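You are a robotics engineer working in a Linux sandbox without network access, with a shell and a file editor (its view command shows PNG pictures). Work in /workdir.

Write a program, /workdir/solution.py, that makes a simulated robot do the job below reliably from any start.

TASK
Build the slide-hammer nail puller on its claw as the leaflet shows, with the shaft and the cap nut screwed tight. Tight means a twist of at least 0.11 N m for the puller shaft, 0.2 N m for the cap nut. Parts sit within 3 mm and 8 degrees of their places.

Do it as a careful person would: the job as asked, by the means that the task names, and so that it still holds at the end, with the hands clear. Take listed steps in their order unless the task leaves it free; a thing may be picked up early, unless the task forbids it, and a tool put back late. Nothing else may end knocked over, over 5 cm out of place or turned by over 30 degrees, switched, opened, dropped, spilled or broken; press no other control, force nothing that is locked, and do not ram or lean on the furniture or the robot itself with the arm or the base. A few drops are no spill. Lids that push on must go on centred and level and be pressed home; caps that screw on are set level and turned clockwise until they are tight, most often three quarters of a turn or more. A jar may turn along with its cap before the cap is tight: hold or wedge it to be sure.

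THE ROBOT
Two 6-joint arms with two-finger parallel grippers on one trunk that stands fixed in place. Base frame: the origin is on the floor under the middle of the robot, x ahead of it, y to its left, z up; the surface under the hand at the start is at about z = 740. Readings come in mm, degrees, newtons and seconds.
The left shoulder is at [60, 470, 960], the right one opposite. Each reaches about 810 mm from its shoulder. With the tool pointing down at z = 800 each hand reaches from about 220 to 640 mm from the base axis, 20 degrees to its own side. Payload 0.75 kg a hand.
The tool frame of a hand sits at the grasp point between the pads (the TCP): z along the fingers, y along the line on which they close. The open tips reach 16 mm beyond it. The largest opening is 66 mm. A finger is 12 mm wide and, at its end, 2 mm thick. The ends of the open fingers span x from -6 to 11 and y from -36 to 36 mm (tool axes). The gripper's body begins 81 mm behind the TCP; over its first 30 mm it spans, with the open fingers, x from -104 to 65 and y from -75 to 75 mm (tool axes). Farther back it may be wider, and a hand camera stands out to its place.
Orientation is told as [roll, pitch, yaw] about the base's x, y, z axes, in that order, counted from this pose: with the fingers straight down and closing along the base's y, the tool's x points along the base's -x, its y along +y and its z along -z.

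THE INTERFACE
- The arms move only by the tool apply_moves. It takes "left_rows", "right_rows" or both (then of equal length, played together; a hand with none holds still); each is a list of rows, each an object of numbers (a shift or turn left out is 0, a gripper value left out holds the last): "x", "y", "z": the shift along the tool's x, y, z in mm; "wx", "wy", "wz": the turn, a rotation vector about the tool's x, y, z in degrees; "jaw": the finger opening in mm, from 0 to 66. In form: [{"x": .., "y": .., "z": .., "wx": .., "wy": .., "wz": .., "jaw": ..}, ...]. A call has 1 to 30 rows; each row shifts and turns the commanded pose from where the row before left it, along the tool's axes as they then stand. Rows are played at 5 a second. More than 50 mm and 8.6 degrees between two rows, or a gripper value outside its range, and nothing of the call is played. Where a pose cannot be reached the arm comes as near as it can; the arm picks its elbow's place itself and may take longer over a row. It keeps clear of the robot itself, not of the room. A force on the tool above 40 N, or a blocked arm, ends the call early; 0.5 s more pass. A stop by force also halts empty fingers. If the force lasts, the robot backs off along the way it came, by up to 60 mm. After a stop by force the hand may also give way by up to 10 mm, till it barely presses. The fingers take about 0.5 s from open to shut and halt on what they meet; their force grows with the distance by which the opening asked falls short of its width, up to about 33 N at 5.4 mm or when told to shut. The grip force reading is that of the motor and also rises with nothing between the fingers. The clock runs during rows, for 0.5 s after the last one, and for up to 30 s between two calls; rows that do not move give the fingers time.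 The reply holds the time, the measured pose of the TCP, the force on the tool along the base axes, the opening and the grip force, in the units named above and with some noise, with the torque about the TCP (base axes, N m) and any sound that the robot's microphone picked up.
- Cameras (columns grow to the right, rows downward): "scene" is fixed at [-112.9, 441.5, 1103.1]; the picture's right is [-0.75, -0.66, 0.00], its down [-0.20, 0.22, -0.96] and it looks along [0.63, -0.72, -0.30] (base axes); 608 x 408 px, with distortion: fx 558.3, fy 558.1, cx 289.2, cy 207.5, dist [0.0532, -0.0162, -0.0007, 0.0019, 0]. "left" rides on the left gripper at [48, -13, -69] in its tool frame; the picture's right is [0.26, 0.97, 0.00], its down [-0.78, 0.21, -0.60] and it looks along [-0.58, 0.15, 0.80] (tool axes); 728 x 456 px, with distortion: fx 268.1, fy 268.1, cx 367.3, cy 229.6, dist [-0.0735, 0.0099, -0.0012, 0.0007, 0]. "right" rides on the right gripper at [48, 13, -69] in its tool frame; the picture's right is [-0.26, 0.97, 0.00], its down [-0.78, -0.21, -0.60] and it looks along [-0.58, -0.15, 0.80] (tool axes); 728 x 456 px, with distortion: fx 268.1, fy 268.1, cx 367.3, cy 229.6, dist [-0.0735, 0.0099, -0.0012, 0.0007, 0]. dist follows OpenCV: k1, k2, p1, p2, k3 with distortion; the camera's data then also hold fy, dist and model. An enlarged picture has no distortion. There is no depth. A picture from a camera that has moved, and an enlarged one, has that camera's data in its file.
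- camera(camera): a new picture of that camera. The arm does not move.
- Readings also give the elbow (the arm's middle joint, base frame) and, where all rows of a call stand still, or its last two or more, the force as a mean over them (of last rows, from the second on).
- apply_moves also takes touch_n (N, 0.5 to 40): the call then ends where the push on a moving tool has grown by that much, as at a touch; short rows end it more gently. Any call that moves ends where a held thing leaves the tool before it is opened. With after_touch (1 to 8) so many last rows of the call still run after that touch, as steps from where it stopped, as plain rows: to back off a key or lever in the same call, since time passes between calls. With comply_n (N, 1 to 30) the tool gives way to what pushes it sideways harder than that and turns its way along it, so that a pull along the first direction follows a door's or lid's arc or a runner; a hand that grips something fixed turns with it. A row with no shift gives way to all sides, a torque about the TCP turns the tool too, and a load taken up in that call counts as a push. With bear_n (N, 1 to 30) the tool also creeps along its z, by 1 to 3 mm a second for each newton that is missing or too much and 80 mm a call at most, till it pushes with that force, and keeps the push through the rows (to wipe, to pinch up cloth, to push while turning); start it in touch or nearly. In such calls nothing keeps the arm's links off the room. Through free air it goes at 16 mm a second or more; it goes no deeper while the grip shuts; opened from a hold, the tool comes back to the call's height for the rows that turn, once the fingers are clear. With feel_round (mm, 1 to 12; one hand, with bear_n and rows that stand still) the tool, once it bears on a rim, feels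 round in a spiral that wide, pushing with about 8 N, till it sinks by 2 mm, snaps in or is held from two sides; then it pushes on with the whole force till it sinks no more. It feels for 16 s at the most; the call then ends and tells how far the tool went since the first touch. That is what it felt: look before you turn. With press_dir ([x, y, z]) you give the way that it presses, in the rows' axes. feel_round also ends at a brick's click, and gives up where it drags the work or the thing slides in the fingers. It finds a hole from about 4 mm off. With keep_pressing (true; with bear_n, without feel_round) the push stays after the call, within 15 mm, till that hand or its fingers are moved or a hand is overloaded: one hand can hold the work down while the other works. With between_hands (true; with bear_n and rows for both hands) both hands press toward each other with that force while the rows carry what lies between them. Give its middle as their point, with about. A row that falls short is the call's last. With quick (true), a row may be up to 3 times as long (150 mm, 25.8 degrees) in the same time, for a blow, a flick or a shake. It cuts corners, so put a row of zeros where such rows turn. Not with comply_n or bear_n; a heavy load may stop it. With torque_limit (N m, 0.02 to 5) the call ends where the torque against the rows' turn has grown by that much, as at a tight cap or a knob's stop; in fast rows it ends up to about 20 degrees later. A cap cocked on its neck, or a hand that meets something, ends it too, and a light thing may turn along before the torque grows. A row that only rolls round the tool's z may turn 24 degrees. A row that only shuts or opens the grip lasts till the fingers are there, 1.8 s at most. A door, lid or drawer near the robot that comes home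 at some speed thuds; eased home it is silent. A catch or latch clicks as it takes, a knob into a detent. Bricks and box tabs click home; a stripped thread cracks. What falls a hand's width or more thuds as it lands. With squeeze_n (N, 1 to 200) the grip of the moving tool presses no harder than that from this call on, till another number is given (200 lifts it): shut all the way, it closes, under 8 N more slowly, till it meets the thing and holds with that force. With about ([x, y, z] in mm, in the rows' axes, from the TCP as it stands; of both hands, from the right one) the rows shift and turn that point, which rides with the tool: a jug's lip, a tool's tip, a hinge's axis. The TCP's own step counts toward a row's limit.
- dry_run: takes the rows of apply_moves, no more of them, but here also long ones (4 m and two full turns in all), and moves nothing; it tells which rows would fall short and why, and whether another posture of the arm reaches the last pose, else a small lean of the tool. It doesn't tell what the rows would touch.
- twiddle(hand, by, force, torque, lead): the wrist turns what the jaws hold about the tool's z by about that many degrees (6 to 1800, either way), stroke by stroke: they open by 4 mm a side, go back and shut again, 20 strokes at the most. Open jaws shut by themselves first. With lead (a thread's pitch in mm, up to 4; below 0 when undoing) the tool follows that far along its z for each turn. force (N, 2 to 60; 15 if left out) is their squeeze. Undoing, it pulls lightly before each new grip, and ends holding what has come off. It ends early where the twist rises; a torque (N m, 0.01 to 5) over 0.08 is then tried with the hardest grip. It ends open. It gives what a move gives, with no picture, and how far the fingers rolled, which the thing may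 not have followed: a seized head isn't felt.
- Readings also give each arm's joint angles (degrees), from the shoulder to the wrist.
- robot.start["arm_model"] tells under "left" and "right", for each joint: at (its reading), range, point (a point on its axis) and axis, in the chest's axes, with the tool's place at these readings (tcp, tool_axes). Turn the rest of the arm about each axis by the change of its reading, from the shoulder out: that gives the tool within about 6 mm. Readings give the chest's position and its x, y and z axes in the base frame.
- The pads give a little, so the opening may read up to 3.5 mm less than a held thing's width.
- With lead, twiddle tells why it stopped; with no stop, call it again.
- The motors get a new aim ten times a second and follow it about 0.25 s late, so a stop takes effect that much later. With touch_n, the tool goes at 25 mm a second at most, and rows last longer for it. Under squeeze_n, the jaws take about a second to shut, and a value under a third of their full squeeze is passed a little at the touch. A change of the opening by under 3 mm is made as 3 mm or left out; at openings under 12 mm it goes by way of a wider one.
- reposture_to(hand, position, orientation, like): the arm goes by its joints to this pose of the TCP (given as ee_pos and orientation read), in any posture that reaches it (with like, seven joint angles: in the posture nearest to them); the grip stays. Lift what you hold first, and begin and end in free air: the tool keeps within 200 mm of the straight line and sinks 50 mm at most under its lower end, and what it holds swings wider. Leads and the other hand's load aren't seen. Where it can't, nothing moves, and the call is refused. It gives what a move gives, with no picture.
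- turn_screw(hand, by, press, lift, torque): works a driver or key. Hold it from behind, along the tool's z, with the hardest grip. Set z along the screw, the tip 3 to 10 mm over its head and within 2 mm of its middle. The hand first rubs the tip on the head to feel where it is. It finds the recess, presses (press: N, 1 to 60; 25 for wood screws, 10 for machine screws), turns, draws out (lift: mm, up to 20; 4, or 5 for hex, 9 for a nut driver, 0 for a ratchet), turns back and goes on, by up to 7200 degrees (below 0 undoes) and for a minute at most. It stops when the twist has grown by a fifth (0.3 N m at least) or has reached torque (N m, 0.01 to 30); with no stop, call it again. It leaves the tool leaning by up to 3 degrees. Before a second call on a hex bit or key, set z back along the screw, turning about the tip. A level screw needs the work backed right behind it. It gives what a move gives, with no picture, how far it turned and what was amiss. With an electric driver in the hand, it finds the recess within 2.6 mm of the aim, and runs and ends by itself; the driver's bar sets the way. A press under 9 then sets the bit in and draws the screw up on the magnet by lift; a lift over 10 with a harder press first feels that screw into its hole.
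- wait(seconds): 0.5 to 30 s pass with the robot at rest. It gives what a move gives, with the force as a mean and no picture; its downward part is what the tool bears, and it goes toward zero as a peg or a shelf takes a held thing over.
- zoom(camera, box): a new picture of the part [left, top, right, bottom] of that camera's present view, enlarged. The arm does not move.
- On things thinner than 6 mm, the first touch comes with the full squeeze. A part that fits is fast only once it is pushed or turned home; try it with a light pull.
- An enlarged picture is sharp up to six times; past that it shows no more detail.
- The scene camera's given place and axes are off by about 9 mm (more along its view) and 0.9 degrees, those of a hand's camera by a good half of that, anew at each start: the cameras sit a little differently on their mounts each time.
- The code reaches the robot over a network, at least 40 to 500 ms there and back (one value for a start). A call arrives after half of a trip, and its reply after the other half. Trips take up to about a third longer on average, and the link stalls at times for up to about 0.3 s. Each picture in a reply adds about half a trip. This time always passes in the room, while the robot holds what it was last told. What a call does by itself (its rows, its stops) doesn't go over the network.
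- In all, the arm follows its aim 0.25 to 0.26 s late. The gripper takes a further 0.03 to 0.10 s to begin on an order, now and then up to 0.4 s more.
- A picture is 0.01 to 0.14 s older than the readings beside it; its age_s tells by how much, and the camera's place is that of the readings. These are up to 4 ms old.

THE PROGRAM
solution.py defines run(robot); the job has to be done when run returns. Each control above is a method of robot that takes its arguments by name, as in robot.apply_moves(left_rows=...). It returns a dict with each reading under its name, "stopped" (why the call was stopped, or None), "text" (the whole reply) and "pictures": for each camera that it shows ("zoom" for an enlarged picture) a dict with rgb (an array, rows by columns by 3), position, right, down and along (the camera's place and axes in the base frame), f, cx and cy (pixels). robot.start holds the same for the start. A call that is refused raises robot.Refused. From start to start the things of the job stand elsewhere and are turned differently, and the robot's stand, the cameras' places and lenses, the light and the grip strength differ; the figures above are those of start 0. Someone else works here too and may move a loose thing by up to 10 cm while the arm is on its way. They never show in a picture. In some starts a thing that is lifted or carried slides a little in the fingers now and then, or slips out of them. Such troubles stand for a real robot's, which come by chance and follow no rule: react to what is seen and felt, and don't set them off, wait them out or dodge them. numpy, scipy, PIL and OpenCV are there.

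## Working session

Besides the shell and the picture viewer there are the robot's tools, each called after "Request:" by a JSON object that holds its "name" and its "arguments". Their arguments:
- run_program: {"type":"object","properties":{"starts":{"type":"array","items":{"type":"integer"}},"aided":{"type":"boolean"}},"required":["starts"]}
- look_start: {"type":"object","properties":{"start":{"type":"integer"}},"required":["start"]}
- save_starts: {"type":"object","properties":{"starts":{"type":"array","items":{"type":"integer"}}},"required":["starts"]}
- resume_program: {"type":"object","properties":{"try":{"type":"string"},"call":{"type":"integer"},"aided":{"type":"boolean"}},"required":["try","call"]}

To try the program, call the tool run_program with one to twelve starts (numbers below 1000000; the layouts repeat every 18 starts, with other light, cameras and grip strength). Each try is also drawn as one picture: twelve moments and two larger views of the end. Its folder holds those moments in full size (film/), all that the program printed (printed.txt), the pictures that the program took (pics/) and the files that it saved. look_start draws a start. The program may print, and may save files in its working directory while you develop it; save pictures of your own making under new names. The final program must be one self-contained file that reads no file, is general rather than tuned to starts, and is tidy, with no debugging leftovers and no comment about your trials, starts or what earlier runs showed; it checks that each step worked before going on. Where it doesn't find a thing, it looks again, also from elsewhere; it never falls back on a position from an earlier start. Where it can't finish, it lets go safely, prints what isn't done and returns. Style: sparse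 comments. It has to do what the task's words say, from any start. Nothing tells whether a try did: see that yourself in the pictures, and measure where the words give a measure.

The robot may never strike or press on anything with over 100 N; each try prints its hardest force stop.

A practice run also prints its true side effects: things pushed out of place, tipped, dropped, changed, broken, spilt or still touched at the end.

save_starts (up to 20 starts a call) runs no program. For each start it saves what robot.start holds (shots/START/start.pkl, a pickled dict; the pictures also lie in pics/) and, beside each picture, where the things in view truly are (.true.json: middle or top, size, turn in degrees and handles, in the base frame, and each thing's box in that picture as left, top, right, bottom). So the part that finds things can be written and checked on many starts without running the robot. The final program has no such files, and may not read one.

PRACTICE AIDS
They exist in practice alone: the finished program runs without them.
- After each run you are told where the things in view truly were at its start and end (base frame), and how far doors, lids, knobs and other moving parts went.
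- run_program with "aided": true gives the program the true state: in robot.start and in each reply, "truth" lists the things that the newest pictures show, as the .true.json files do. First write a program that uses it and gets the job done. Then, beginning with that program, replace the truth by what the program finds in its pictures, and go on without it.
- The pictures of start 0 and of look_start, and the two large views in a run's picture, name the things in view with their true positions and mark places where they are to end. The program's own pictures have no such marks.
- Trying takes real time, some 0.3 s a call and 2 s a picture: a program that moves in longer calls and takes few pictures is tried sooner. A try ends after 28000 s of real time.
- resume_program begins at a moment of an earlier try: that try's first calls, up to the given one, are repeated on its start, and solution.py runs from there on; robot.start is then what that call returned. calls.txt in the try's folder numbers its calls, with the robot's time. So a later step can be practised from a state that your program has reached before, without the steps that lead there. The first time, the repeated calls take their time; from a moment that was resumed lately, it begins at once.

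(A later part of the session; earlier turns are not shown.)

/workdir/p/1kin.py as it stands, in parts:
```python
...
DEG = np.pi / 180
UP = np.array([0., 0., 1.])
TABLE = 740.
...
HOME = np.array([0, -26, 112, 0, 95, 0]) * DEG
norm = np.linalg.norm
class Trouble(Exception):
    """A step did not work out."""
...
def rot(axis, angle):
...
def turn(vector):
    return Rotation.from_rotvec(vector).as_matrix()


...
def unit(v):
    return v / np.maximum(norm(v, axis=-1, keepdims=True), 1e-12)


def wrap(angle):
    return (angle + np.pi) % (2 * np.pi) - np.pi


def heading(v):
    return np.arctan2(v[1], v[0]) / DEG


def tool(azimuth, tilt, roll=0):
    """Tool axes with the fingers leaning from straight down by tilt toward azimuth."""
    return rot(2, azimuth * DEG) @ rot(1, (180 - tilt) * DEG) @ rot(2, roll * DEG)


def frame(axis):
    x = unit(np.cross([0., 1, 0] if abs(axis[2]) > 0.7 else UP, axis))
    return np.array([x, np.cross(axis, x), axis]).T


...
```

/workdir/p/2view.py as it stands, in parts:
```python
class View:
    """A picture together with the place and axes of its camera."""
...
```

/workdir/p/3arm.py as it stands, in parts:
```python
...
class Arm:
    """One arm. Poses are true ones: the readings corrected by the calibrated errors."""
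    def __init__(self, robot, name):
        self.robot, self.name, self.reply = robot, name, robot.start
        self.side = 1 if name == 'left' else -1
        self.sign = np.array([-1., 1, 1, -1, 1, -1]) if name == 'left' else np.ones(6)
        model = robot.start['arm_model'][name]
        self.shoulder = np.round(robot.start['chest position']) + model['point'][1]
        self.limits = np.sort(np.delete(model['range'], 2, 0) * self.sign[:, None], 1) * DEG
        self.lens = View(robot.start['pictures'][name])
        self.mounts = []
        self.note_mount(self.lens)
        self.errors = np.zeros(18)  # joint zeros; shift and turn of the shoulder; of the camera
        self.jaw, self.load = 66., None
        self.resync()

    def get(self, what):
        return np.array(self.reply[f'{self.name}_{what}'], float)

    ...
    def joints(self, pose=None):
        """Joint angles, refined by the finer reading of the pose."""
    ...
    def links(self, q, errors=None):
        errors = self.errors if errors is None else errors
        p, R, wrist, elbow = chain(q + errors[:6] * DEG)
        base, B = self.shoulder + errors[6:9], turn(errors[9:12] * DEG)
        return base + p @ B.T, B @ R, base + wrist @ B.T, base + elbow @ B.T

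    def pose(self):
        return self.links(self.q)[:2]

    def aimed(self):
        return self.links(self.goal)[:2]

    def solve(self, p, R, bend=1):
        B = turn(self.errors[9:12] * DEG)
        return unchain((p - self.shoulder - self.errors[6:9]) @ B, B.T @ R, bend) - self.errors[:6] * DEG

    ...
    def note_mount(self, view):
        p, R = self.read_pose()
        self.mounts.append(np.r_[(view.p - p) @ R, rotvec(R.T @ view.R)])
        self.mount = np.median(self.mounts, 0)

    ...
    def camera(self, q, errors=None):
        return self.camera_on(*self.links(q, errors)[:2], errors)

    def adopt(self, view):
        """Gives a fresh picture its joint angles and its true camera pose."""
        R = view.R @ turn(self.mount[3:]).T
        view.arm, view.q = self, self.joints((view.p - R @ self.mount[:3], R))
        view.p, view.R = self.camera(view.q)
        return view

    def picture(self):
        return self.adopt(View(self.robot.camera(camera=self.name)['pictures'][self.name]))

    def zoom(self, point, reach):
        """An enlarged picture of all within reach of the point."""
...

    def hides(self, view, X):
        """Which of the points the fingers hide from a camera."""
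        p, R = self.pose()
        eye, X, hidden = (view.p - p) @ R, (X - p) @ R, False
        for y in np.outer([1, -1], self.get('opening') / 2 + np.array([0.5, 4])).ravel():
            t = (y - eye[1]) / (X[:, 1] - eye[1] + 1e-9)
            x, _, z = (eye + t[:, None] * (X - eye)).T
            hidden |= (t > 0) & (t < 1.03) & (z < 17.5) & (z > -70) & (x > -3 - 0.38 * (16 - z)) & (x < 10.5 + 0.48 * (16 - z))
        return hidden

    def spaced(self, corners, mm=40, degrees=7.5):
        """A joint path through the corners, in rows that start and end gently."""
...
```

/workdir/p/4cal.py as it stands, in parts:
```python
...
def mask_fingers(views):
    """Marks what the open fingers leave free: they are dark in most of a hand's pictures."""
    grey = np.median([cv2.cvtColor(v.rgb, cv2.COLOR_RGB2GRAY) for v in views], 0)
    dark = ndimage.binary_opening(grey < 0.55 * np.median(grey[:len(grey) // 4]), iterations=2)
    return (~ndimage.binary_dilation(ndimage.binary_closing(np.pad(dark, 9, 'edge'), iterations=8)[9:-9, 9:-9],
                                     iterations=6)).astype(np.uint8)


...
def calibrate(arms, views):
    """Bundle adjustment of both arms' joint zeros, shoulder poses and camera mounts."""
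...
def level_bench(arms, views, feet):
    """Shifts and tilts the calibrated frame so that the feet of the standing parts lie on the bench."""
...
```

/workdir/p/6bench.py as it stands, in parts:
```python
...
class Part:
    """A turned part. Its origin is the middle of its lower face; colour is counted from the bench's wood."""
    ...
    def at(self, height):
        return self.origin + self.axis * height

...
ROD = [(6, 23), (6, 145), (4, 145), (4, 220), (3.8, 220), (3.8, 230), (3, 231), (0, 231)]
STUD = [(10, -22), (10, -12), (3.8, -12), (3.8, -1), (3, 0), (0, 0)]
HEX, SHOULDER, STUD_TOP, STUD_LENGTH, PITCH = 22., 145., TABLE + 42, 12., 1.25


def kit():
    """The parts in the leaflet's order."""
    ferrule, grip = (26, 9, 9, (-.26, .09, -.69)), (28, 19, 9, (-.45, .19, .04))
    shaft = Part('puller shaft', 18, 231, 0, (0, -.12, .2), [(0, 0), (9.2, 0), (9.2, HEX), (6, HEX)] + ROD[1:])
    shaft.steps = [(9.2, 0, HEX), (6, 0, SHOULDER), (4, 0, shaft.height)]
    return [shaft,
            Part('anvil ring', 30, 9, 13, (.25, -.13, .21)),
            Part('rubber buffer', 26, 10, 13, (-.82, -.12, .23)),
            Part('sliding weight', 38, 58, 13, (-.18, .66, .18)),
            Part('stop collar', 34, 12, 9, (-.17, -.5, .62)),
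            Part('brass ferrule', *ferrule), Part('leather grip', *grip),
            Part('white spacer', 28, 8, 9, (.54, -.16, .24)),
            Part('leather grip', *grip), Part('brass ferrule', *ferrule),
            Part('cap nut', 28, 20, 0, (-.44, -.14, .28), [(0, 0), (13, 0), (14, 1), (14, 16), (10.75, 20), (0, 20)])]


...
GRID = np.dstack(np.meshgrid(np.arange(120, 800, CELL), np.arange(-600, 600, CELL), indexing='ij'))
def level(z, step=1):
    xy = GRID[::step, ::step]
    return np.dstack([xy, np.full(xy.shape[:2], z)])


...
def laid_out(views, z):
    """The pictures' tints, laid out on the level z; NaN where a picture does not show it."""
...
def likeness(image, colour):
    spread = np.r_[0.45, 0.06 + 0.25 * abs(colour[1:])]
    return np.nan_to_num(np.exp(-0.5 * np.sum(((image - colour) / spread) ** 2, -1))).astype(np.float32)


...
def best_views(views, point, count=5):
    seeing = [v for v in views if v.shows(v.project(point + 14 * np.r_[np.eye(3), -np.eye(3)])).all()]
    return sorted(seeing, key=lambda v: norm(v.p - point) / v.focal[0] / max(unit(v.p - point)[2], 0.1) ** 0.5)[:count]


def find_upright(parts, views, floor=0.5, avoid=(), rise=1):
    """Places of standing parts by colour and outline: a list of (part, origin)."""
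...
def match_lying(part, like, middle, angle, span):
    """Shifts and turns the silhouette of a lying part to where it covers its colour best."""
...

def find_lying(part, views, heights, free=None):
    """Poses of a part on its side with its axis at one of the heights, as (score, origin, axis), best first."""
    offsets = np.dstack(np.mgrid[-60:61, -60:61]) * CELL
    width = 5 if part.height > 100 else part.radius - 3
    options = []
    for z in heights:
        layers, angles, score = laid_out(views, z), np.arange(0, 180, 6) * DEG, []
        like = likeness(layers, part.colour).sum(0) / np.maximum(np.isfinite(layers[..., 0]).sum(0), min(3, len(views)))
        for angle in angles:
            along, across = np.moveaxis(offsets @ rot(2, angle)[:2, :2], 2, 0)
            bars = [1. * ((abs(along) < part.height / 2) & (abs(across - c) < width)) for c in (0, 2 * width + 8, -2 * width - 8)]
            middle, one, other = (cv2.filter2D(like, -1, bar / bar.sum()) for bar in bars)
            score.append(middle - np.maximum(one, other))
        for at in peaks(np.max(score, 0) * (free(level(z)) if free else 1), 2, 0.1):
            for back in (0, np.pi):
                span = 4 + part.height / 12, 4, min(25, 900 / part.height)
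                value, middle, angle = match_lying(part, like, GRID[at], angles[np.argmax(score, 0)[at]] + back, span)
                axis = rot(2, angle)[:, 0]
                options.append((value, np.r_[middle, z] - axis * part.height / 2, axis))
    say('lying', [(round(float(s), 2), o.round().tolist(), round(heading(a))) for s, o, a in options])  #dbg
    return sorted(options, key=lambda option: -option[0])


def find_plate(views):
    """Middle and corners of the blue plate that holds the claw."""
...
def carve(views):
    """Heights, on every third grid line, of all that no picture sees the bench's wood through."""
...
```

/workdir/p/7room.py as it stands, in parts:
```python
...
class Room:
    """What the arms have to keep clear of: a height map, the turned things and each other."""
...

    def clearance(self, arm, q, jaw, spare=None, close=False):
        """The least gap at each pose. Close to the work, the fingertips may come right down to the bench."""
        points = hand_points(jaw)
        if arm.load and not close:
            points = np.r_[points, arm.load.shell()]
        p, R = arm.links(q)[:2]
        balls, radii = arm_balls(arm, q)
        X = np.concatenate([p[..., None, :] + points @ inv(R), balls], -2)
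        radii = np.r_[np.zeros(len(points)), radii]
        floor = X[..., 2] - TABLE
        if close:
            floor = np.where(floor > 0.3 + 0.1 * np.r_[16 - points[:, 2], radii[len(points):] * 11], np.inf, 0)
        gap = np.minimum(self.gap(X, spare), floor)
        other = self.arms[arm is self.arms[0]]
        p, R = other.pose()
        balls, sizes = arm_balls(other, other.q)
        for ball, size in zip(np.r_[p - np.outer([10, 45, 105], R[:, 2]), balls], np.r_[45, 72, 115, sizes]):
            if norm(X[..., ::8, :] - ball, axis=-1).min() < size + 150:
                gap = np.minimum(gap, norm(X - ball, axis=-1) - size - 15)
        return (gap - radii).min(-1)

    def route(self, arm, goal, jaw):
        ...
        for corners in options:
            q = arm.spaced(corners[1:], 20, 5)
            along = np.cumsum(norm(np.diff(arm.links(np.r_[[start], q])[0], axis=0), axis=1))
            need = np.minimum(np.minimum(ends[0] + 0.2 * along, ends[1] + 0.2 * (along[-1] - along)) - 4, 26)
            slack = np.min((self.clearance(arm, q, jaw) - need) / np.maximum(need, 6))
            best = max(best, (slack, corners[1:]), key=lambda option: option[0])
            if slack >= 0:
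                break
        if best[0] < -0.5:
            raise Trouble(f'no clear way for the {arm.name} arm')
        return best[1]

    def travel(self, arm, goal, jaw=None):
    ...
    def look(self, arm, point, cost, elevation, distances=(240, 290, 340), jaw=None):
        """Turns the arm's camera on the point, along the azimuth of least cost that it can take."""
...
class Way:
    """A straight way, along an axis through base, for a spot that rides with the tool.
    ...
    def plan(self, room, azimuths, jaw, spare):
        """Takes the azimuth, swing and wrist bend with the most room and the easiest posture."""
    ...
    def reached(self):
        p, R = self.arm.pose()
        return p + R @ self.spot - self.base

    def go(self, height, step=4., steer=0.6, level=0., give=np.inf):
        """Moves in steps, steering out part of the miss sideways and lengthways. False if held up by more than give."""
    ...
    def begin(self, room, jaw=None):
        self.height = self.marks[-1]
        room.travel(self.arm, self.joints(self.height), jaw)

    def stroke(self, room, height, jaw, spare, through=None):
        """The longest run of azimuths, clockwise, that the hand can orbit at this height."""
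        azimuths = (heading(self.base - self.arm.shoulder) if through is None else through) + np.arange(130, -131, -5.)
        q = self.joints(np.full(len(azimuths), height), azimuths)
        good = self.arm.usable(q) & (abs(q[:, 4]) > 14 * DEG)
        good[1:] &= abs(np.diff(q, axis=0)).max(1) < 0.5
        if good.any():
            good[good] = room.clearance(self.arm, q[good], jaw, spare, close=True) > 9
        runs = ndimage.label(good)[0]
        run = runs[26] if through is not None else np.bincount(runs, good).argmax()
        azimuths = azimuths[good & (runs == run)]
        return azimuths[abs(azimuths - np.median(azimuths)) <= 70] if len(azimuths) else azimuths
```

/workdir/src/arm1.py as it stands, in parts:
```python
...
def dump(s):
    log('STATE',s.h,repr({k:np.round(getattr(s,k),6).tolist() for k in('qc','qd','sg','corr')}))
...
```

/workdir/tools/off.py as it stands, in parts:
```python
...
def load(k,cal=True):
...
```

```bash
cd /workdir; python - <<'E'
s=open('p/6bench.py').read()
s=s.replace('''STUD = [(10, -22), (10, -12), (3.8, -12), (3.8, -1), (3, 0), (0, 0)]
HEX, SHOULDER, STUD_TOP, STUD_LENGTH, PITCH = 22., 145., TABLE + 42, 12., 1.25
''','''STUD = [(10, -10), (10, 0), (3.8, 0), (3.8, 11), (3, 12), (0, 12)]
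HEX, SHOULDER, CLAW_TOP, PITCH = 22., 145., TABLE + 30, 1.25
''')
open('p/6bench.py','w').write(s)
s=open('p/3arm.py').read()
s=s.replace('''    def hides(self''','''    def take(self, part, origin, axis, centred=False):
        """Notes how the part lies in the fingers."""
        p, R = self.pose()
        keep = [1, not centred, 1]
        spot, z = (origin - p) @ R * keep, unit(axis @ R * keep)
        x = unit(np.cross([0., 1, 0], z))
        self.load, part.origin, part.spot, part.hold = part, None, spot, np.array([x, np.cross(z, x), z])

    def held(self):
        p, R = self.pose()
        return p + R @ self.load.spot, R @ self.load.hold[2]

    def grip(self, jaw, **options):
        self.follow([self.goal], jaw, **options)
        return self.get('opening')

    def facing(self):
        return heading(np.cross(self.pose()[1][:, 1], UP))

    def slide(self, shift):
        p, R = self.aimed()
        path = self.solve(p + np.linspace(0, 1, 2 + int(norm(shift) / 12))[1:, None] * shift, R, np.sign(self.goal[4]))
        return self.follow(path[np.isfinite(path).all(1)], hold=0) if np.isfinite(path).any() else 'out of reach'

    def hides(self''')
open('p/3arm.py','w').write(s)
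s=open('p/7room.py').read()
s=s.replace('''        runs = ndimage.label(good)[0]
''','''        good[26] |= through is not None
        runs = ndimage.label(good)[0]
''')
s=s.replace('''    def clearance(self, arm, q, jaw, spare=None, close=False):''','''    def other(self, arm):
        return self.arms[arm is self.arms[0]]

    def clearance(self, arm, q, jaw, spare=None, close=False):''').replace('''        other = self.arms[arm is self.arms[0]]
''','''        other = self.other(arm)
''').replace("if norm(X[..., ::8, :]","if other not in (spare or {}) and norm(X[..., ::8, :]")
s+='''
    def orbit(self, start, end, height=0., sink=0.):
        t = np.linspace(0, 1, int(abs(end - start) / 8) + 2)[1:]
        if self.arm.follow(self.joints(height - sink * t, start + (end - start) * t), hold=0):
            raise Trouble(f'the {self.arm.name} hand was stopped while turning')
'''
open('p/7room.py','w').write(s)
E
cat > p/8job.py <<'E'


# ---------------------------------------------------------------- the job

SURVEY = [(260, 350, 1010, 60, 50, 60), (500, 310, 1000, 50, 40, -60), (500, 340, 1020, 100, 50, 60),
          (510, 140, 990, 30, 20, 0), (410, 30, 990, -30, 40, -60), (280, 60, 980, 30, -10, 0),
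          (400, 80, 990, 10, 10, 0), (290, 20, 990, 10, 50, 60), (420, 300, 990, 0, 5, 0),
          (270, 300, 990, 0, -10, 0), (270, 310, 1030, 20, 40, -60)]
PAD = np.array([3.7, 0, 7])
AROUND = np.arange(0., 360, 8)


def across(azimuth, shunned):
    """Cost of a line of sight that is to cross the azimuth, and not to pass the hand that faces shunned."""
    return lambda az: 50 * np.cos((az - azimuth) * DEG) ** 2 + 200 * (np.cos((az - shunned) * DEG) > 0.55)


class Job:
    def __init__(self, robot):
        self.arms = [Arm(robot, 'left'), Arm(robot, 'right')]
        self.parts, self.built = kit(), []
        self.shaft, self.cap = self.parts[0], self.parts[-1]
        self.stud, self.rest = Part('stud', 20, 12, profile=STUD), Part('rest', 30, 112)
        self.stud.steps = [(10, -20, 0), (4, 0, 12)]
        self.room = None

    # ------------------------------------------------------------ finding things

    def photograph(self):
        for arm in self.arms:
            arm.follow(arm.spaced([HOME]), 66)
        views = []
        for arm in self.arms:
            own = []
            for x, y, z, azimuth, tilt, roll in SURVEY:
                q = arm.solve(np.array([x, y * arm.side, z]), tool(-azimuth * arm.side, tilt, -roll * arm.side))
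                if arm.follow(arm.spaced([q]), hold=2):
                    raise Trouble('an arm met something over the bench')
                own.append(View(arm.robot.camera(camera=arm.name)['pictures'][arm.name]))
                arm.note_mount(own[-1])
            arm.follow(arm.spaced([HOME]))
            arm.free = mask_fingers(own)
            for view in own:
                view.free = arm.free
                views.append(arm.adopt(view))
        return views

    def survey(self, views):
        if not calibrate(self.arms, views):
            raise Trouble('the arms could not be calibrated')
        found = find_upright(self.parts[1:], views, rise=4)
        box = find_plate(views)
        if len(found) < 5 or box is None:
            raise Trouble('the claw or the parts were not found')
        level_bench(self.arms, views, np.array([origin for _, origin in found]))
        for part, origin in find_upright(self.parts[1:], views, rise=0):
            part.origin = origin
        box = find_plate(views)
        guess = np.r_[box[0], CLAW_TOP]
        self.stud.origin, _, share = fit(STUD, best_views(views, guess), guess, shift=(9, 9, 1))
        heights = carve(views)
        open_bench = cv2.resize(1. * (ndimage.maximum_filter(heights, 7) < TABLE + 110), GRID.shape[1::-1])
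        lying = find_lying(self.shaft, views, (TABLE + 20, TABLE + 8), open_bench)
        if share < 0.35 or not lying or lying[0][0] < 0.3:
            raise Trouble('the stud or the shaft was not found')
        _, self.shaft.origin, self.shaft.axis = lying[0]
        if self.shaft.origin[2] > TABLE + 14:
            self.rest.origin, self.rest.axis = self.shaft.at(31) - 8 * UP, self.shaft.axis
        cells = level(TABLE + 6, 3)
        for thing in self.parts + [self.rest]:
            if thing.origin is not None:
                heights[thing.gap(cells) < 16 + 0.3 * thing.height * thing.upright()] = TABLE
        plate = np.all(abs((cells[..., :2] - box[0]) @ rot(2, box[2] * DEG)[:2, :2]) < np.array(box[1]) / 2 + 10, -1)
        heights[plate] = np.minimum(heights[plate], TABLE + 18)
        heights[heights > TABLE + 185] = TABLE + 250
        self.room = Room(self.arms, heights, self.parts + [self.stud, self.rest])

    def confirm(self, arm, part):
        """Looks at the part from close above it and returns how far it is from where it was thought to be."""
        if part.upright():
            views = [arm.zoom(part.middle(), part.radius + 14)]
            origin, axis, share = fit(part.profile, views, part.origin, part.axis, (6, 6, 0.5), hidden=arm.hides)
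        else:
            views = [arm.picture()]
            like = likeness(laid_out(views, part.middle()[2] + 2)[0], part.colour)
            share, middle, angle = match_lying(part, like, part.middle()[:2], heading(part.axis) * DEG, (3, 6, 2))
            axis = rot(2, angle)[:, 0]
            origin = np.r_[middle, part.middle()[2]] - axis * part.height / 2
        shot('confirm', arm, part, views, origin, axis, share)  #dbg
        if share < (0.4 if part.upright() else 0.15):
            part.origin = None
            raise Trouble(f'the {part.name} is no longer where it was')
        part.origin, part.axis = origin, axis

    def search(self, part, near):
        """Looks for a lost part, first round the given point and then over all the bench."""
        places = [near] + [np.r_[self.stud.origin[:2] + shift, TABLE] for shift in ((-80, -170), (80, -120), (80, 150), (-120, 120))]
        for place in places:
            arm = min(self.arms, key=lambda a: norm(a.shoulder - place))
            self.room.travel(self.room.other(arm), HOME)
            views, middle = [], heading(place - arm.shoulder)
            for azimuth in middle + np.array([-70, 0, 70]):
                self.room.look(arm, np.r_[place[:2], TABLE], lambda az: abs(wrap((az - azimuth) * DEG)) / DEG, 48, jaw=66)
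                views.append(arm.picture())
                views[-1].free = arm.free
            shot('search', arm, part, views, place, UP, 0)  #dbg
            if self.identify(part, views):
                return
        raise Trouble(f'the {part.name} is nowhere to be seen')

    def identify(self, part, views):
        if part is not self.shaft:
            taken = [(p.middle(), p.radius + part.radius - 6) for p in self.parts + [self.stud] if p.origin is not None and p.upright()]
            for _, origin in find_upright([part], views, avoid=taken, rise=0):
                part.origin, part.axis = origin, UP
        return part.origin is not None

    # ------------------------------------------------------------ planning

    def seat(self, part):
        """Where the part belongs, counted along the shaft."""
        wide = part.bore > 5
        below = self.parts[1:self.parts.index(part)]
        return (HEX if wide else SHOULDER) + sum(p.height for p in below if (p.bore > 5) == wide)

    def opening(self, part):
        return 2 * part.radius + 20

    def spare(self):
        return {**dict.fromkeys(self.built + [self.stud], 99), self.shaft: 5}

    def grip_way(self, arm, part, tilt, origin, axis):
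        """The best way down to a part that lies there, with the fingers at this tilt to its axis."""
        upright = abs(axis[2]) > 0.7
        pad = np.array([3.7, 0, 11 if part.height < 15 or origin[2] < TABLE + 10 and not upright else 8])
        lowest = 1.5 + 5 * np.sin(tilt * DEG) + (16 - pad[2]) * np.cos(tilt * DEG)
        along = 82 if part is self.shaft else max(0.53 * part.height, lowest * upright)
        hover = 27 + (part.height - along if upright else 12 + part.radius)
        hold = tool(0, tilt) if upright else frame(axis) @ tool(-90, tilt)
        way = Way(arm, pad, hold, origin + along * axis, UP, [0, 27, hover + 1], [0, 12, 12] if upright else [0, 6, 6])
        way.along, way.grasp = along, (pad - along * tool(0, tilt)[2], tool(0, tilt))
        spare = {part: 99, self.room.other(arm): 99, self.rest: 99 * (part is self.shaft)}
        return way.plan(self.room, AROUND if upright else np.zeros(1), self.opening(part), spare)

    def mount_way(self, arm, part, spot, hold, spare=()):
        """The best way down over the stud or the shaft for a part that is held like this."""
        post = self.stud if part is self.shaft else self.shaft
        top = post.height
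        if part.bore > 5:
            marks, swings = [self.seat(part), SHOULDER - 6, SHOULDER + 20, top - 4, top + 32], [0, 0, 11, 11, 26]
        else:
            marks, swings = [min(self.seat(part), top - 8), top - 4, top + 32], [0, 0, 15]
        way = Way(arm, spot, hold, post.origin, post.axis, marks, swings)
        return way.plan(self.room, AROUND, self.opening(part), {**self.spare(), **dict.fromkeys(spare, 99)})

    def tilts(self, part):
        if part is self.shaft:
            return 75, 62
        return (50,) if part.bore > 5 else (48, 38, 26)

    def direct_grip(self, part, origin, axis, arms):
        """The best grip from which the same hand can also mount the part, or None."""
        options = []
        for arm, tilt in itertools.product(arms, self.tilts(part)):
            way = self.grip_way(arm, part, tilt, origin, axis)
            if way.score > -np.inf:
                score = way.score + self.mount_way(arm, part, *way.grasp, [part, self.room.other(arm)]).score
                options.append((score - norm(self.stud.origin - arm.shoulder) / 30, way))
        score, way = max(options, key=lambda option: option[0], default=(-np.inf, None))
        return way if score > -np.inf else None

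    def free_places(self):
        X = level(TABLE + 12, 12).reshape(-1, 3)
        worker = min(self.arms, key=lambda a: norm(self.stud.origin - a.shoulder))
        X = X[(X[:, 0] > self.stud.origin[0] - 180) & (norm(X - self.stud.origin, axis=1) < 300)]
        gap = self.room.gap(X)
        order = np.argsort(norm(X - worker.shoulder, axis=1) / 15 + abs(X[:, 1]) / 15 - np.minimum(gap, 75))
        return X[order][gap[order] > 38] - 12 * UP

    def relay_ways(self, part):
        """A grip, and a way to a free place from which the part can be taken for mounting."""
        tilts = (10, 26, 48) if part.upright() else (48,)
        grips = [(self.grip_way(arm, part, tilt, part.origin, part.axis), tilt) for arm in self.arms for tilt in tilts]
        grips = sorted((g for g in grips if g[0].score > -np.inf), key=lambda g: -g[0].score)
        for place in self.free_places()[:30] if grips else ():
            downs = ((way, self.grip_way(way.arm, part, tilt, place, UP)) for way, tilt in grips)
            pair = next((pair for pair in downs if pair[1].score > -np.inf), None)
            if pair and self.direct_grip(part, place, UP, self.arms):
                return pair
        raise Trouble(f'no hand can get at the {part.name}')

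    # ------------------------------------------------------------ handling

    def make_room(self, arm, point):
        other = self.room.other(arm)
        p = other.pose()[0]
        if norm((p - point)[:2]) < 230 or norm((p - self.stud.origin)[:2]) < 110 or p[2] < TABLE + 220:
            self.room.travel(other, HOME)

    def come_down(self, way):
        way.go(14, 15, 0.9, 0.8)
        way.go(3.5, 3.5, 0.6, 0.4)
        way.go(0)
        if way.reached()[2] > 1.3:
            way.go(-min(way.reached()[2], 4))

    def pick(self, way, part):
        arm = way.arm
        self.make_room(arm, way.base)
        way.begin(self.room, self.opening(part))
        self.confirm(arm, part)
        way.base = part.at(way.along)
        self.come_down(way)
        width = arm.grip(0, squeeze_n=12 if part.name == 'rubber buffer' else 200)
        if not -6 < width - (12 if part is self.shaft else 2 * part.radius) < 2:
            arm.grip(self.opening(part))
            way.go(way.marks[-1], 60, 0)
            part.origin = None
            raise Trouble(f'the fingers missed the {part.name}')
        arm.take(part, part.origin, part.axis, centred=True)
        note('picked', arm, part)  #dbg
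        way.go(way.marks[-1] + 10, 80, 0)

    def put_down(self, way, part):
        arm = way.arm
        way.spot, way.hold, way.base = part.spot, part.hold, np.r_[way.base[:2], TABLE]
        way.begin(self.room)
        self.come_down(way)
        way.go(way.height - 2)
        part.origin, part.axis, arm.load = np.r_[arm.held()[0][:2], TABLE], UP, None
        arm.grip(self.opening(part))
        way.go(way.marks[-1], 80, 0)
        self.confirm(arm, part)

    def fetch(self, part):
        """Takes the part up in a grip fit for mounting; moves it to a better place first if need be."""
        way = self.direct_grip(part, part.origin, part.axis, self.arms)
        if way is None:
            way, down = self.relay_ways(part)
            self.pick(way, part)
            self.make_room(way.arm, down.base)
            self.put_down(down, part)
            return self.fetch(part)
        self.pick(way, part)
        return way.arm

    def align(self, way, part):
        """Measures the held part against the tip that it goes on. Returns by how much the aim changed."""
        arm, other = way.arm, self.room.other(way.arm)
        post = self.stud if part is self.shaft else self.shaft
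        tip, facing = post.at(post.height), arm.facing()
        first = self.room.look(other, tip, across(facing, facing), 10)
        middle, reach = tip + (4 + min(part.height, 70) / 2) * UP, 24 + min(part.height, 70) / 2
        views = [other.zoom(middle, reach)]
        if part is self.shaft:
            self.room.look(other, tip, across(first, facing), 10)
            views.append(other.zoom(middle, reach))
            profile = STUD
        else:
            views.append(arm.zoom(middle, reach))
            bare = max(self.seat(part), post.height - 45)
            profile = [(4, bare)] + [corner for corner in ROD if corner[1] > bare]
        before = way.reached()
        foot, _, seen = fit(profile, views, post.origin, post.axis, (5, 5, 2), hidden=arm.hides)
        origin, axis, share = fit(part.profile, views, *arm.held(), (5, 5, 5), (3, 3) if part is self.shaft else (8, 8), arm.hides)
        shot('align', arm, part, views, origin, axis, share, (profile, foot, post.axis, seen, post.origin))  #dbg
        if min(seen, share) < 0.25:
            raise Trouble(f'the {part.name} is not seen over the {post.name}')
        if post is self.stud:
            post.origin = foot
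        else:
            tip = foot + post.axis * post.height
            post.axis = unit(tip - post.origin)
            post.origin = tip - post.axis * post.height
        arm.take(part, origin, axis)
        way.spot, way.hold, way.base, way.axis = part.spot, part.hold, post.origin, post.axis
        return norm(way.reached() - before)

    def thread(self, way, part):
        """Brings the held part's bore down over the tip of the stud or the shaft."""
        top = way.marks[-1] - 32
        for _ in range(5):
            way.go(top + 32, 30, 0)
            way.go(top + 17, 15, 0.9, 0.8)
            way.go(top + 10, 3.5, 0.6, 0.5)
            if self.align(way, part) > 2.5:
                continue
            way.go(top + 3, 3.5, 0.6, 0.3)
            if part.bore:
                if way.go(max(top - 11, self.seat(part)), 3.5, 0.5, give=4.5):
                    return
            else:
                depth = 7 if part is self.shaft else 3
                way.go(top - depth - 3, 3, 0.5, give=4.5)
                note('threaded', way.arm, part)  #dbg
                if way.reached() @ way.axis < top - depth + 3:
                    return
        raise Trouble(f'the {part.name} does not go on')

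    def slide_down(self, way, part):
        seat = self.seat(part)
        if part.bore > 5:
            for attempt in range(7):
                way.go(SHOULDER + 20, 15, 0.3, 0.3, give=9)
                way.go(SHOULDER + 4, 4, 0.5, 0.3)
                if way.go(SHOULDER - 10, 3.5, 0.4, give=4.5):
                    break
                way.base = self.shaft.origin + rot(2, 2.4 * attempt)[:, 0] * (1 + 0.15 * attempt)
            else:
                raise Trouble(f'the {part.name} catches on the shoulder of the shaft')
        if way.height > seat + 12:
            way.go(seat + 9, 12, 0, 0.2, give=9)
        way.go(seat - 2, 4, 0, give=6)
        if way.reached() @ way.axis > seat + 1.5:
            way.go(way.height - 3, 4, 0)
        note('down', way.arm, part)  #dbg
        if way.reached() @ way.axis > seat + 4:
            raise Trouble(f'the {part.name} sticks on the shaft')

    def let_go(self, arm, part):
        arm.load = None
        arm.grip(self.opening(part), squeeze_n=200)
        arm.slide(12 * UP - 55 * rot(2, arm.facing() * DEG)[:, 0])

    def height_on_shaft(self, arm, part, expected, span=3):
        """Where the part is seen along the shaft, or None."""
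        guess = self.shaft.at(expected)
        views = [arm.zoom(guess + part.height / 2 * UP, 14 + span + max(part.radius, part.height / 2))]
        origin, axis, share = fit(part.profile, views, guess, self.shaft.axis, (2.5, 2.5, span), hidden=arm.hides)
        shot('seated', arm, part, views, origin, axis, share)  #dbg
        return (origin - self.shaft.origin) @ self.shaft.axis if share > 0.35 else None

    # ------------------------------------------------------------ screwing

    def start_thread(self, way, part):
        """Turns the part back as far as the arm can go, then clockwise into its thread. Returns the turn."""
        now = way.azimuth + np.interp(way.height, way.marks, way.swings)
        run = way.stroke(self.room, way.height, self.opening(part), self.spare(), now)
        way.orbit(now, run[0], way.height)
        way.orbit(run[0], run[-1], way.height, 0.5)
        note('started', way.arm, part)  #dbg
        way.arm.load = None
        way.arm.grip(self.opening(part))
        way.orbit(run[-1], now, way.height + 2)
        self.let_go(way.arm, part)
        return run[0] - run[-1]

    def reach_for(self, arm, part, point, tilts):
        """Puts the open fingers round a point of the mounted part, in the posture that gives the longest stroke."""
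        options = []
        for tilt, bend in itertools.product(tilts, (1, -1)):
            way = Way(arm, PAD, tool(0, tilt), point, self.shaft.axis, [0], [0])
            way.bend = bend
            options.append((way, way.stroke(self.room, 0, self.opening(part), {**self.spare(), part: 99 if part is self.cap else 5})))
        way, run = max(options, key=lambda option: len(option[1]))
        if len(run) < 4:
            raise Trouble(f'there is no room to turn the {part.name}')
        middle = run[len(run) // 2]
        way.offset = 12 * UP - 55 * rot(2, middle * DEG)[:, 0]
        self.room.travel(arm, way.joints(0, middle), self.opening(part))
        arm.slide(-way.offset)
        way.offset = np.zeros(3)
        say('reach', part.name, way.bend, round(heading(way.hold[[2, 0], 2] * [-1, 1])), run[0], run[-1], way.reached())  #dbg
        way.orbit(middle, run[0])
        return way, run

    def leave(self, way, azimuth, run, part):
        way.arm.grip(self.opening(part))
        way.orbit(azimuth, run[len(run) // 2])
        self.let_go(way.arm, part)

    def spin(self, arm, part, point, tilts, degrees, sink):
        """Turns the mounted part clockwise, stroke by stroke, while it sinks by up to so much."""
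        way, run = self.reach_for(arm, part, point, tilts)
        sweep = run[0] - run[-1]
        for count in range(int(np.ceil(degrees / (sweep - 4)))):
            if count:
                arm.grip(self.opening(part))
                way.orbit(run[-1], run[0])
            miss = way.reached()
            way.offset = way.offset - 0.5 * miss[2] * UP
            width = arm.grip(0)
            if abs(width - (11.5 if part is self.shaft else 27)) > 4:
                self.leave(way, run[0], run, part)
                raise Trouble(f'the fingers missed the {part.name}')
            step = min(sweep / 360 * PITCH, sink)
            way.orbit(run[0], run[-1], 0, step)
            way.base, sink = way.base - step * UP, sink - step
            note(f'stroke {count} {miss} {way.reached()} {width}', arm, part)  #dbg
        self.leave(way, run[-1], run, part)

    def tighten_shaft(self, arm):
        """Turns the hexagon till it stays behind and forces the shut fingers apart."""
        way, run = self.reach_for(arm, self.shaft, self.shaft.at(HEX / 2 + 2), (50, 54, 58))
        for _ in range(20):
            way.offset = way.offset - 0.6 * way.reached()[2] * UP
            narrowest = arm.grip(0)
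            for start, end in zip(run, run[1:]):
                way.orbit(start, end)
                narrowest = min(narrowest, arm.get('opening'))
                note(f'hex {way.reached()}', arm, self.shaft)  #dbg
                if narrowest > 14 and arm.get('opening') > narrowest + 0.8:
                    return self.leave(way, end, run, self.shaft)
            arm.grip(self.opening(self.shaft))
            way.orbit(run[-1], run[0])
        self.leave(way, run[0], run, self.shaft)
        raise Trouble('the shaft does not get tight')

    # ------------------------------------------------------------ the steps

    def mount(self, part):
        arm = self.fetch(part)
        way = self.mount_way(arm, part, part.spot, part.hold)
        if way.score == -np.inf:
            self.room.travel(self.room.other(arm), HOME)
            way = self.mount_way(arm, part, part.spot, part.hold)
        if way.score == -np.inf:
            raise Trouble(f'the {part.name} cannot be brought to its place')
        say('mount', part.name, arm.name, way.azimuth, way.swings, way.bend, round(way.score, 1))  #dbg
        way.begin(self.room)
        self.thread(way, part)
        if part is self.shaft:
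            self.room.travel(self.room.other(arm), HOME)
            part.origin, part.axis = self.stud.origin, UP
            turned = self.start_thread(way, part)
            self.spin(arm, part, part.at(100), (55, 65, 75, 85), 1520 - turned, 5)
            self.tighten_shaft(arm)
        elif part is self.cap:
            self.room.travel(self.room.other(arm), HOME)
            part.origin, part.axis = self.shaft.at(228), self.shaft.axis
            self.built.append(part)
            turned = self.start_thread(way, part)
            self.spin(arm, part, part.at(9), (48, 62, 76), 2500 - turned, 7)
            say('cap at', self.height_on_shaft(arm, part, self.seat(part) + 2, 5))
        else:
            self.slide_down(way, part)
            self.let_go(arm, part)
            height = self.height_on_shaft(arm, part, self.seat(part))
            say('seated', part.name, height, self.seat(part))
            part.origin, part.axis = self.shaft.at(self.seat(part)), self.shaft.axis
        self.built.append(part)

    def run(self):
        self.survey(self.photograph())
        for part in self.parts:
            for attempt in range(3):
                near = part.middle() if part.origin is not None else self.stud.origin
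                try:
                    if part.origin is None:
                        self.search(part, near)
                    near = part.middle()
                    self.mount(part)
                    break
                except Trouble as trouble:
                    say('TROUBLE', part.name, trouble)
                    for arm in self.arms:
                        if isinstance(trouble, Dropped) and arm.load:
                            arm.load, near = None, arm.pose()[0]
                    if any(arm.load for arm in self.arms) or part.origin is not None:
                        return
                    self.search(part, near)
        for arm in self.arms:
            self.room.travel(arm, HOME)


def run(robot):
    Job(robot).run()
E
cat > p/dev.py <<'E'


import pickle, traceback
np.set_printoptions(precision=1, suppress=True, linewidth=220)
MOVES = []; SHOTS = []; JOB = []
def say(*words):
    with open('log.txt', 'a') as f: print(int(max(a.reply['time'] for a in JOB[0].arms)) if JOB else '', *[round(float(w), 2) if isinstance(w, float) else w for w in words], file=f)
def keep(name, x):
    with open(name + '.pkl', 'wb') as f: pickle.dump(x, f)
def true_of(arm, names):
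    return [(t['name'][:9], t['centre'], t.get('yaw'), t.get('tilt'), t.get('foot_top_z')) for t in arm.reply.get('truth', []) if t['name'] in names and (t['name'] not in ('brass ferrule', 'leather grip') or norm(np.array(t['centre']) - arm.pose()[0]) < 70)]
def note(tag, arm, part):
    say(tag, part.name, arm.name, 'F', arm.get('wrist_force'), 'T', arm.reply[arm.name + '_wrist_torque'], 'o', arm.get('opening'), arm.reply.get('heard', ''), true_of(arm, [part.name]))
def shot(tag, arm, part, views, origin, axis, share, extra=None):
    if 'truth' in arm.robot.start: arm.reply = arm.robot.wait(seconds=0.5)
    guess = arm.held() if arm.load else (part.origin, part.axis)
    say(tag, len(SHOTS), part.name, 'share', share, 'moved', None if guess[0] is None else origin - guess[0], 'lean', (axis - guess[1]) / DEG, *(['post', extra[3], extra[1] - extra[4]] if extra else []))
    d = dict(tag=tag, part=JOB[0].parts.index(part), arm=arm.name, pose=arm.pose(), opening=arm.get('opening'), guess=guess, fit=(origin, axis, share), extra=extra, truth=arm.reply.get('truth'),
             views=[dict(png=cv2.imencode('.png', v.rgb)[1], focal=v.focal, centre=v.centre, dist=v.dist, p=v.p, R=v.R, arm=v.arm.name, free=cv2.imencode('.png', v.free)[1]) for v in views])
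    keep(f'shot{len(SHOTS):02d}', d); SHOTS.append(1)
def run(robot):
    JOB.append(Job(robot))
    try: JOB[0].run()
    except Exception: say(traceback.format_exc()); print('EXC')
    say('END')
E
cat > tools/mock.py <<'E'
exec(open('/workdir/tools/off.py').read())
import copy
class Mock:
    def __init__(s,start): s.start=start; s.t=0
def follow(self,path,jaw=None,hold=1,**o):
    path=np.array(path); assert np.isfinite(path).all(); rb=self.robot
    rb.t+=0.2*(len(path)+hold)+0.8; self.goal=self.q=path[-1].copy()
    if jaw is not None:
        self.jaw=jaw; P=rb.part; rb.hexn=0
        self.reply[self.name+'_opening']=jaw or ((16.7 if self.pose()[0][2]<800 and P in [j.shaft] and P.upright() else 12) if P is j.shaft else 2*P.radius-1)
    elif self.jaw==0 and 16<self.reply[self.name+'_opening']<18: self.reply[self.name+'_opening']+=.3
    self.reply['time']=rb.t
Arm.follow=follow; Arm.resync0=Arm.resync
def note(*a): pass
def shot(*a): pass
def say(*a):
    if a[0] in ('mount','reach','TROUBLE'): print(' ',*[round(float(w),1) if isinstance(w,float) else w for w in a][:7],end=';')
def confirm(s,arm,part): print(' |',part.name[:5],arm.name[0],round(np.arccos(-arm.pose()[1][2,2])/DEG),end='')
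Job.confirm=confirm; Arm.zoom=lambda *a:None; Job.height_on_shaft=lambda s,a,p,e,sp=3:e
m0=Job.mount
def mount(s,p): s.arms[0].robot.part=p; m0(s,p)
Job.mount=mount; fit0=fit; cal0=calibrate
for k in map(int,sys.argv[1:]):
    arms,views=load(k); rb=Mock(arms[0].robot.start); j=Job(rb); j.arms=arms; fit=fit0; calibrate=lambda *a:True
    for a in arms: a.robot=rb; a.reply=dict(a.reply); a.goal=a.q=HOME.copy()
    t=time.time(); j.survey(views); print('\nSTART',k,'survey',round(time.time()-t),j.stud.origin); t=time.time()
    pickle.dump(j.room.heights,open(f'/tmp/h{k}.pkl','wb'))
    fit=lambda prof,v,o,a,*r,**kw:(o,a,.7); j.survey=lambda v:0; j.photograph=lambda:0
    j.run(); print('\n robot',round(rb.t),'cpu',round(time.time()-t))
E
sed -i 's/peaks(np.max(score, 0) \* (free(level(z)) if free else 1), 2, 0.1)/peaks(np.max(score, 0) * free, 2, 0.1)/; s/heights, free=None/heights, free=1/' p/6bench.py; python tools/mock.py 0 15 2>&1 | sed 's/mount //g; s/  */ /g'
```

```text
START 0 survey 16 [ 453. -152.6 770. ]
 | pulle r 15 puller shaft right 48.0 [ -0. -0. -15.] -1 36.0; reach puller shaft -1 55 108.9 -31.1 [-0. -0. 0.]; reach puller shaft -1 50 108.9 -31.1 [0. 0. 0.]; | anvil r 50 anvil ring right 304.0 [ 0. 0. 11. 11. 26.] 1 33.7; TROUBLE rubber buffer no clear way for the right arm;
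 robot 280 cpu 3

START 15 survey 16 [550.2 2.4 770.2]
 | pulle r 15 puller shaft right 8.0 [ 0. 0. 15.] -1 33.9; reach puller shaft -1 75 93.9 -6.1 [-0. -0. -0.]; reach puller shaft 1 50 83.9 53.9 [ 0. 0. -0.]; | anvil l 10 | anvil l 10 | anvil l 50 anvil ring left 288.0 [ 0. 0. 11. 11. 26.] 1 33.2; | rubbe r 50 rubber buffer right 72.0 [ -0. -0. -11. -11. -26.] 1 32.8; | slidi l 50 sliding weight left 288.0 [ 0. 0. 11. 11. 26.] 1 29.9; | stop l 48 stop collar left 304.0 [ 0. 0. 15.] 1 34.6; | brass r 48 brass ferrule right 56.0 [ -0. -0. -15.] 1 34.4; | leath l 48 leather grip left 304.0 [ 0. 0. 15.] 1 34.6; | white l 10 | white l 10 | white l 48 white spacer left 304.0 [ 0. 0. 15.] 1 34.9; | leath l 48 leather grip left 304.0 [ 0. 0. 15.] 1 34.7; | brass r 48 brass ferrule right 56.0 [ -0. -0. -15.] 1 34.5; | cap n l 48 cap nut left 304.0 [ 0. 0. 15.] 1 34.8; reach cap nut 1 48 -13.6 -78.6 [ 0. -0. -0.];
 robot 1131 cpu 4
```

```bash
cd /workdir; python - <<'E'
s=open('p/7room.py').read()
s=s.replace('''        if best[0] < -0.5:
''','''        if best[0] < 0: say('ROUTE', arm.name, best[0], ends, start / DEG, goal / DEG, arm.links(start)[0], arm.links(goal)[0], len(options))  #dbg
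        if best[0] < -0.5:
''')
open('p/7room.py','w').write(s)
E
sed -i 's/(48, 62, 76), 2500/(48, 54, 60, 90), 2500/' p/8job.py; sed -i "s/    if a\[0\] in ('mount'/    if a[0]=='ROUTE': print('\\\\n',*a)\n    if a[0] in ('mount'/" tools/mock.py; python tools/mock.py 0 2>&1 | sed 's/mount //g; s/  */ /g' | grep -A3 ROUTE
```

```text
 ROUTE right -0.7161138791304368 [30. 8.3] [ 60.6 59. 53.5 -41. 95.1 123.6] [29.9 45.4 76.4 0.1 32.8 3.2] [ 418.8 -102. 820.4] [ 577. -170.4 789.5] 210
 TROUBLE rubber buffer no clear way for the right arm;
 robot 280 cpu 3
```

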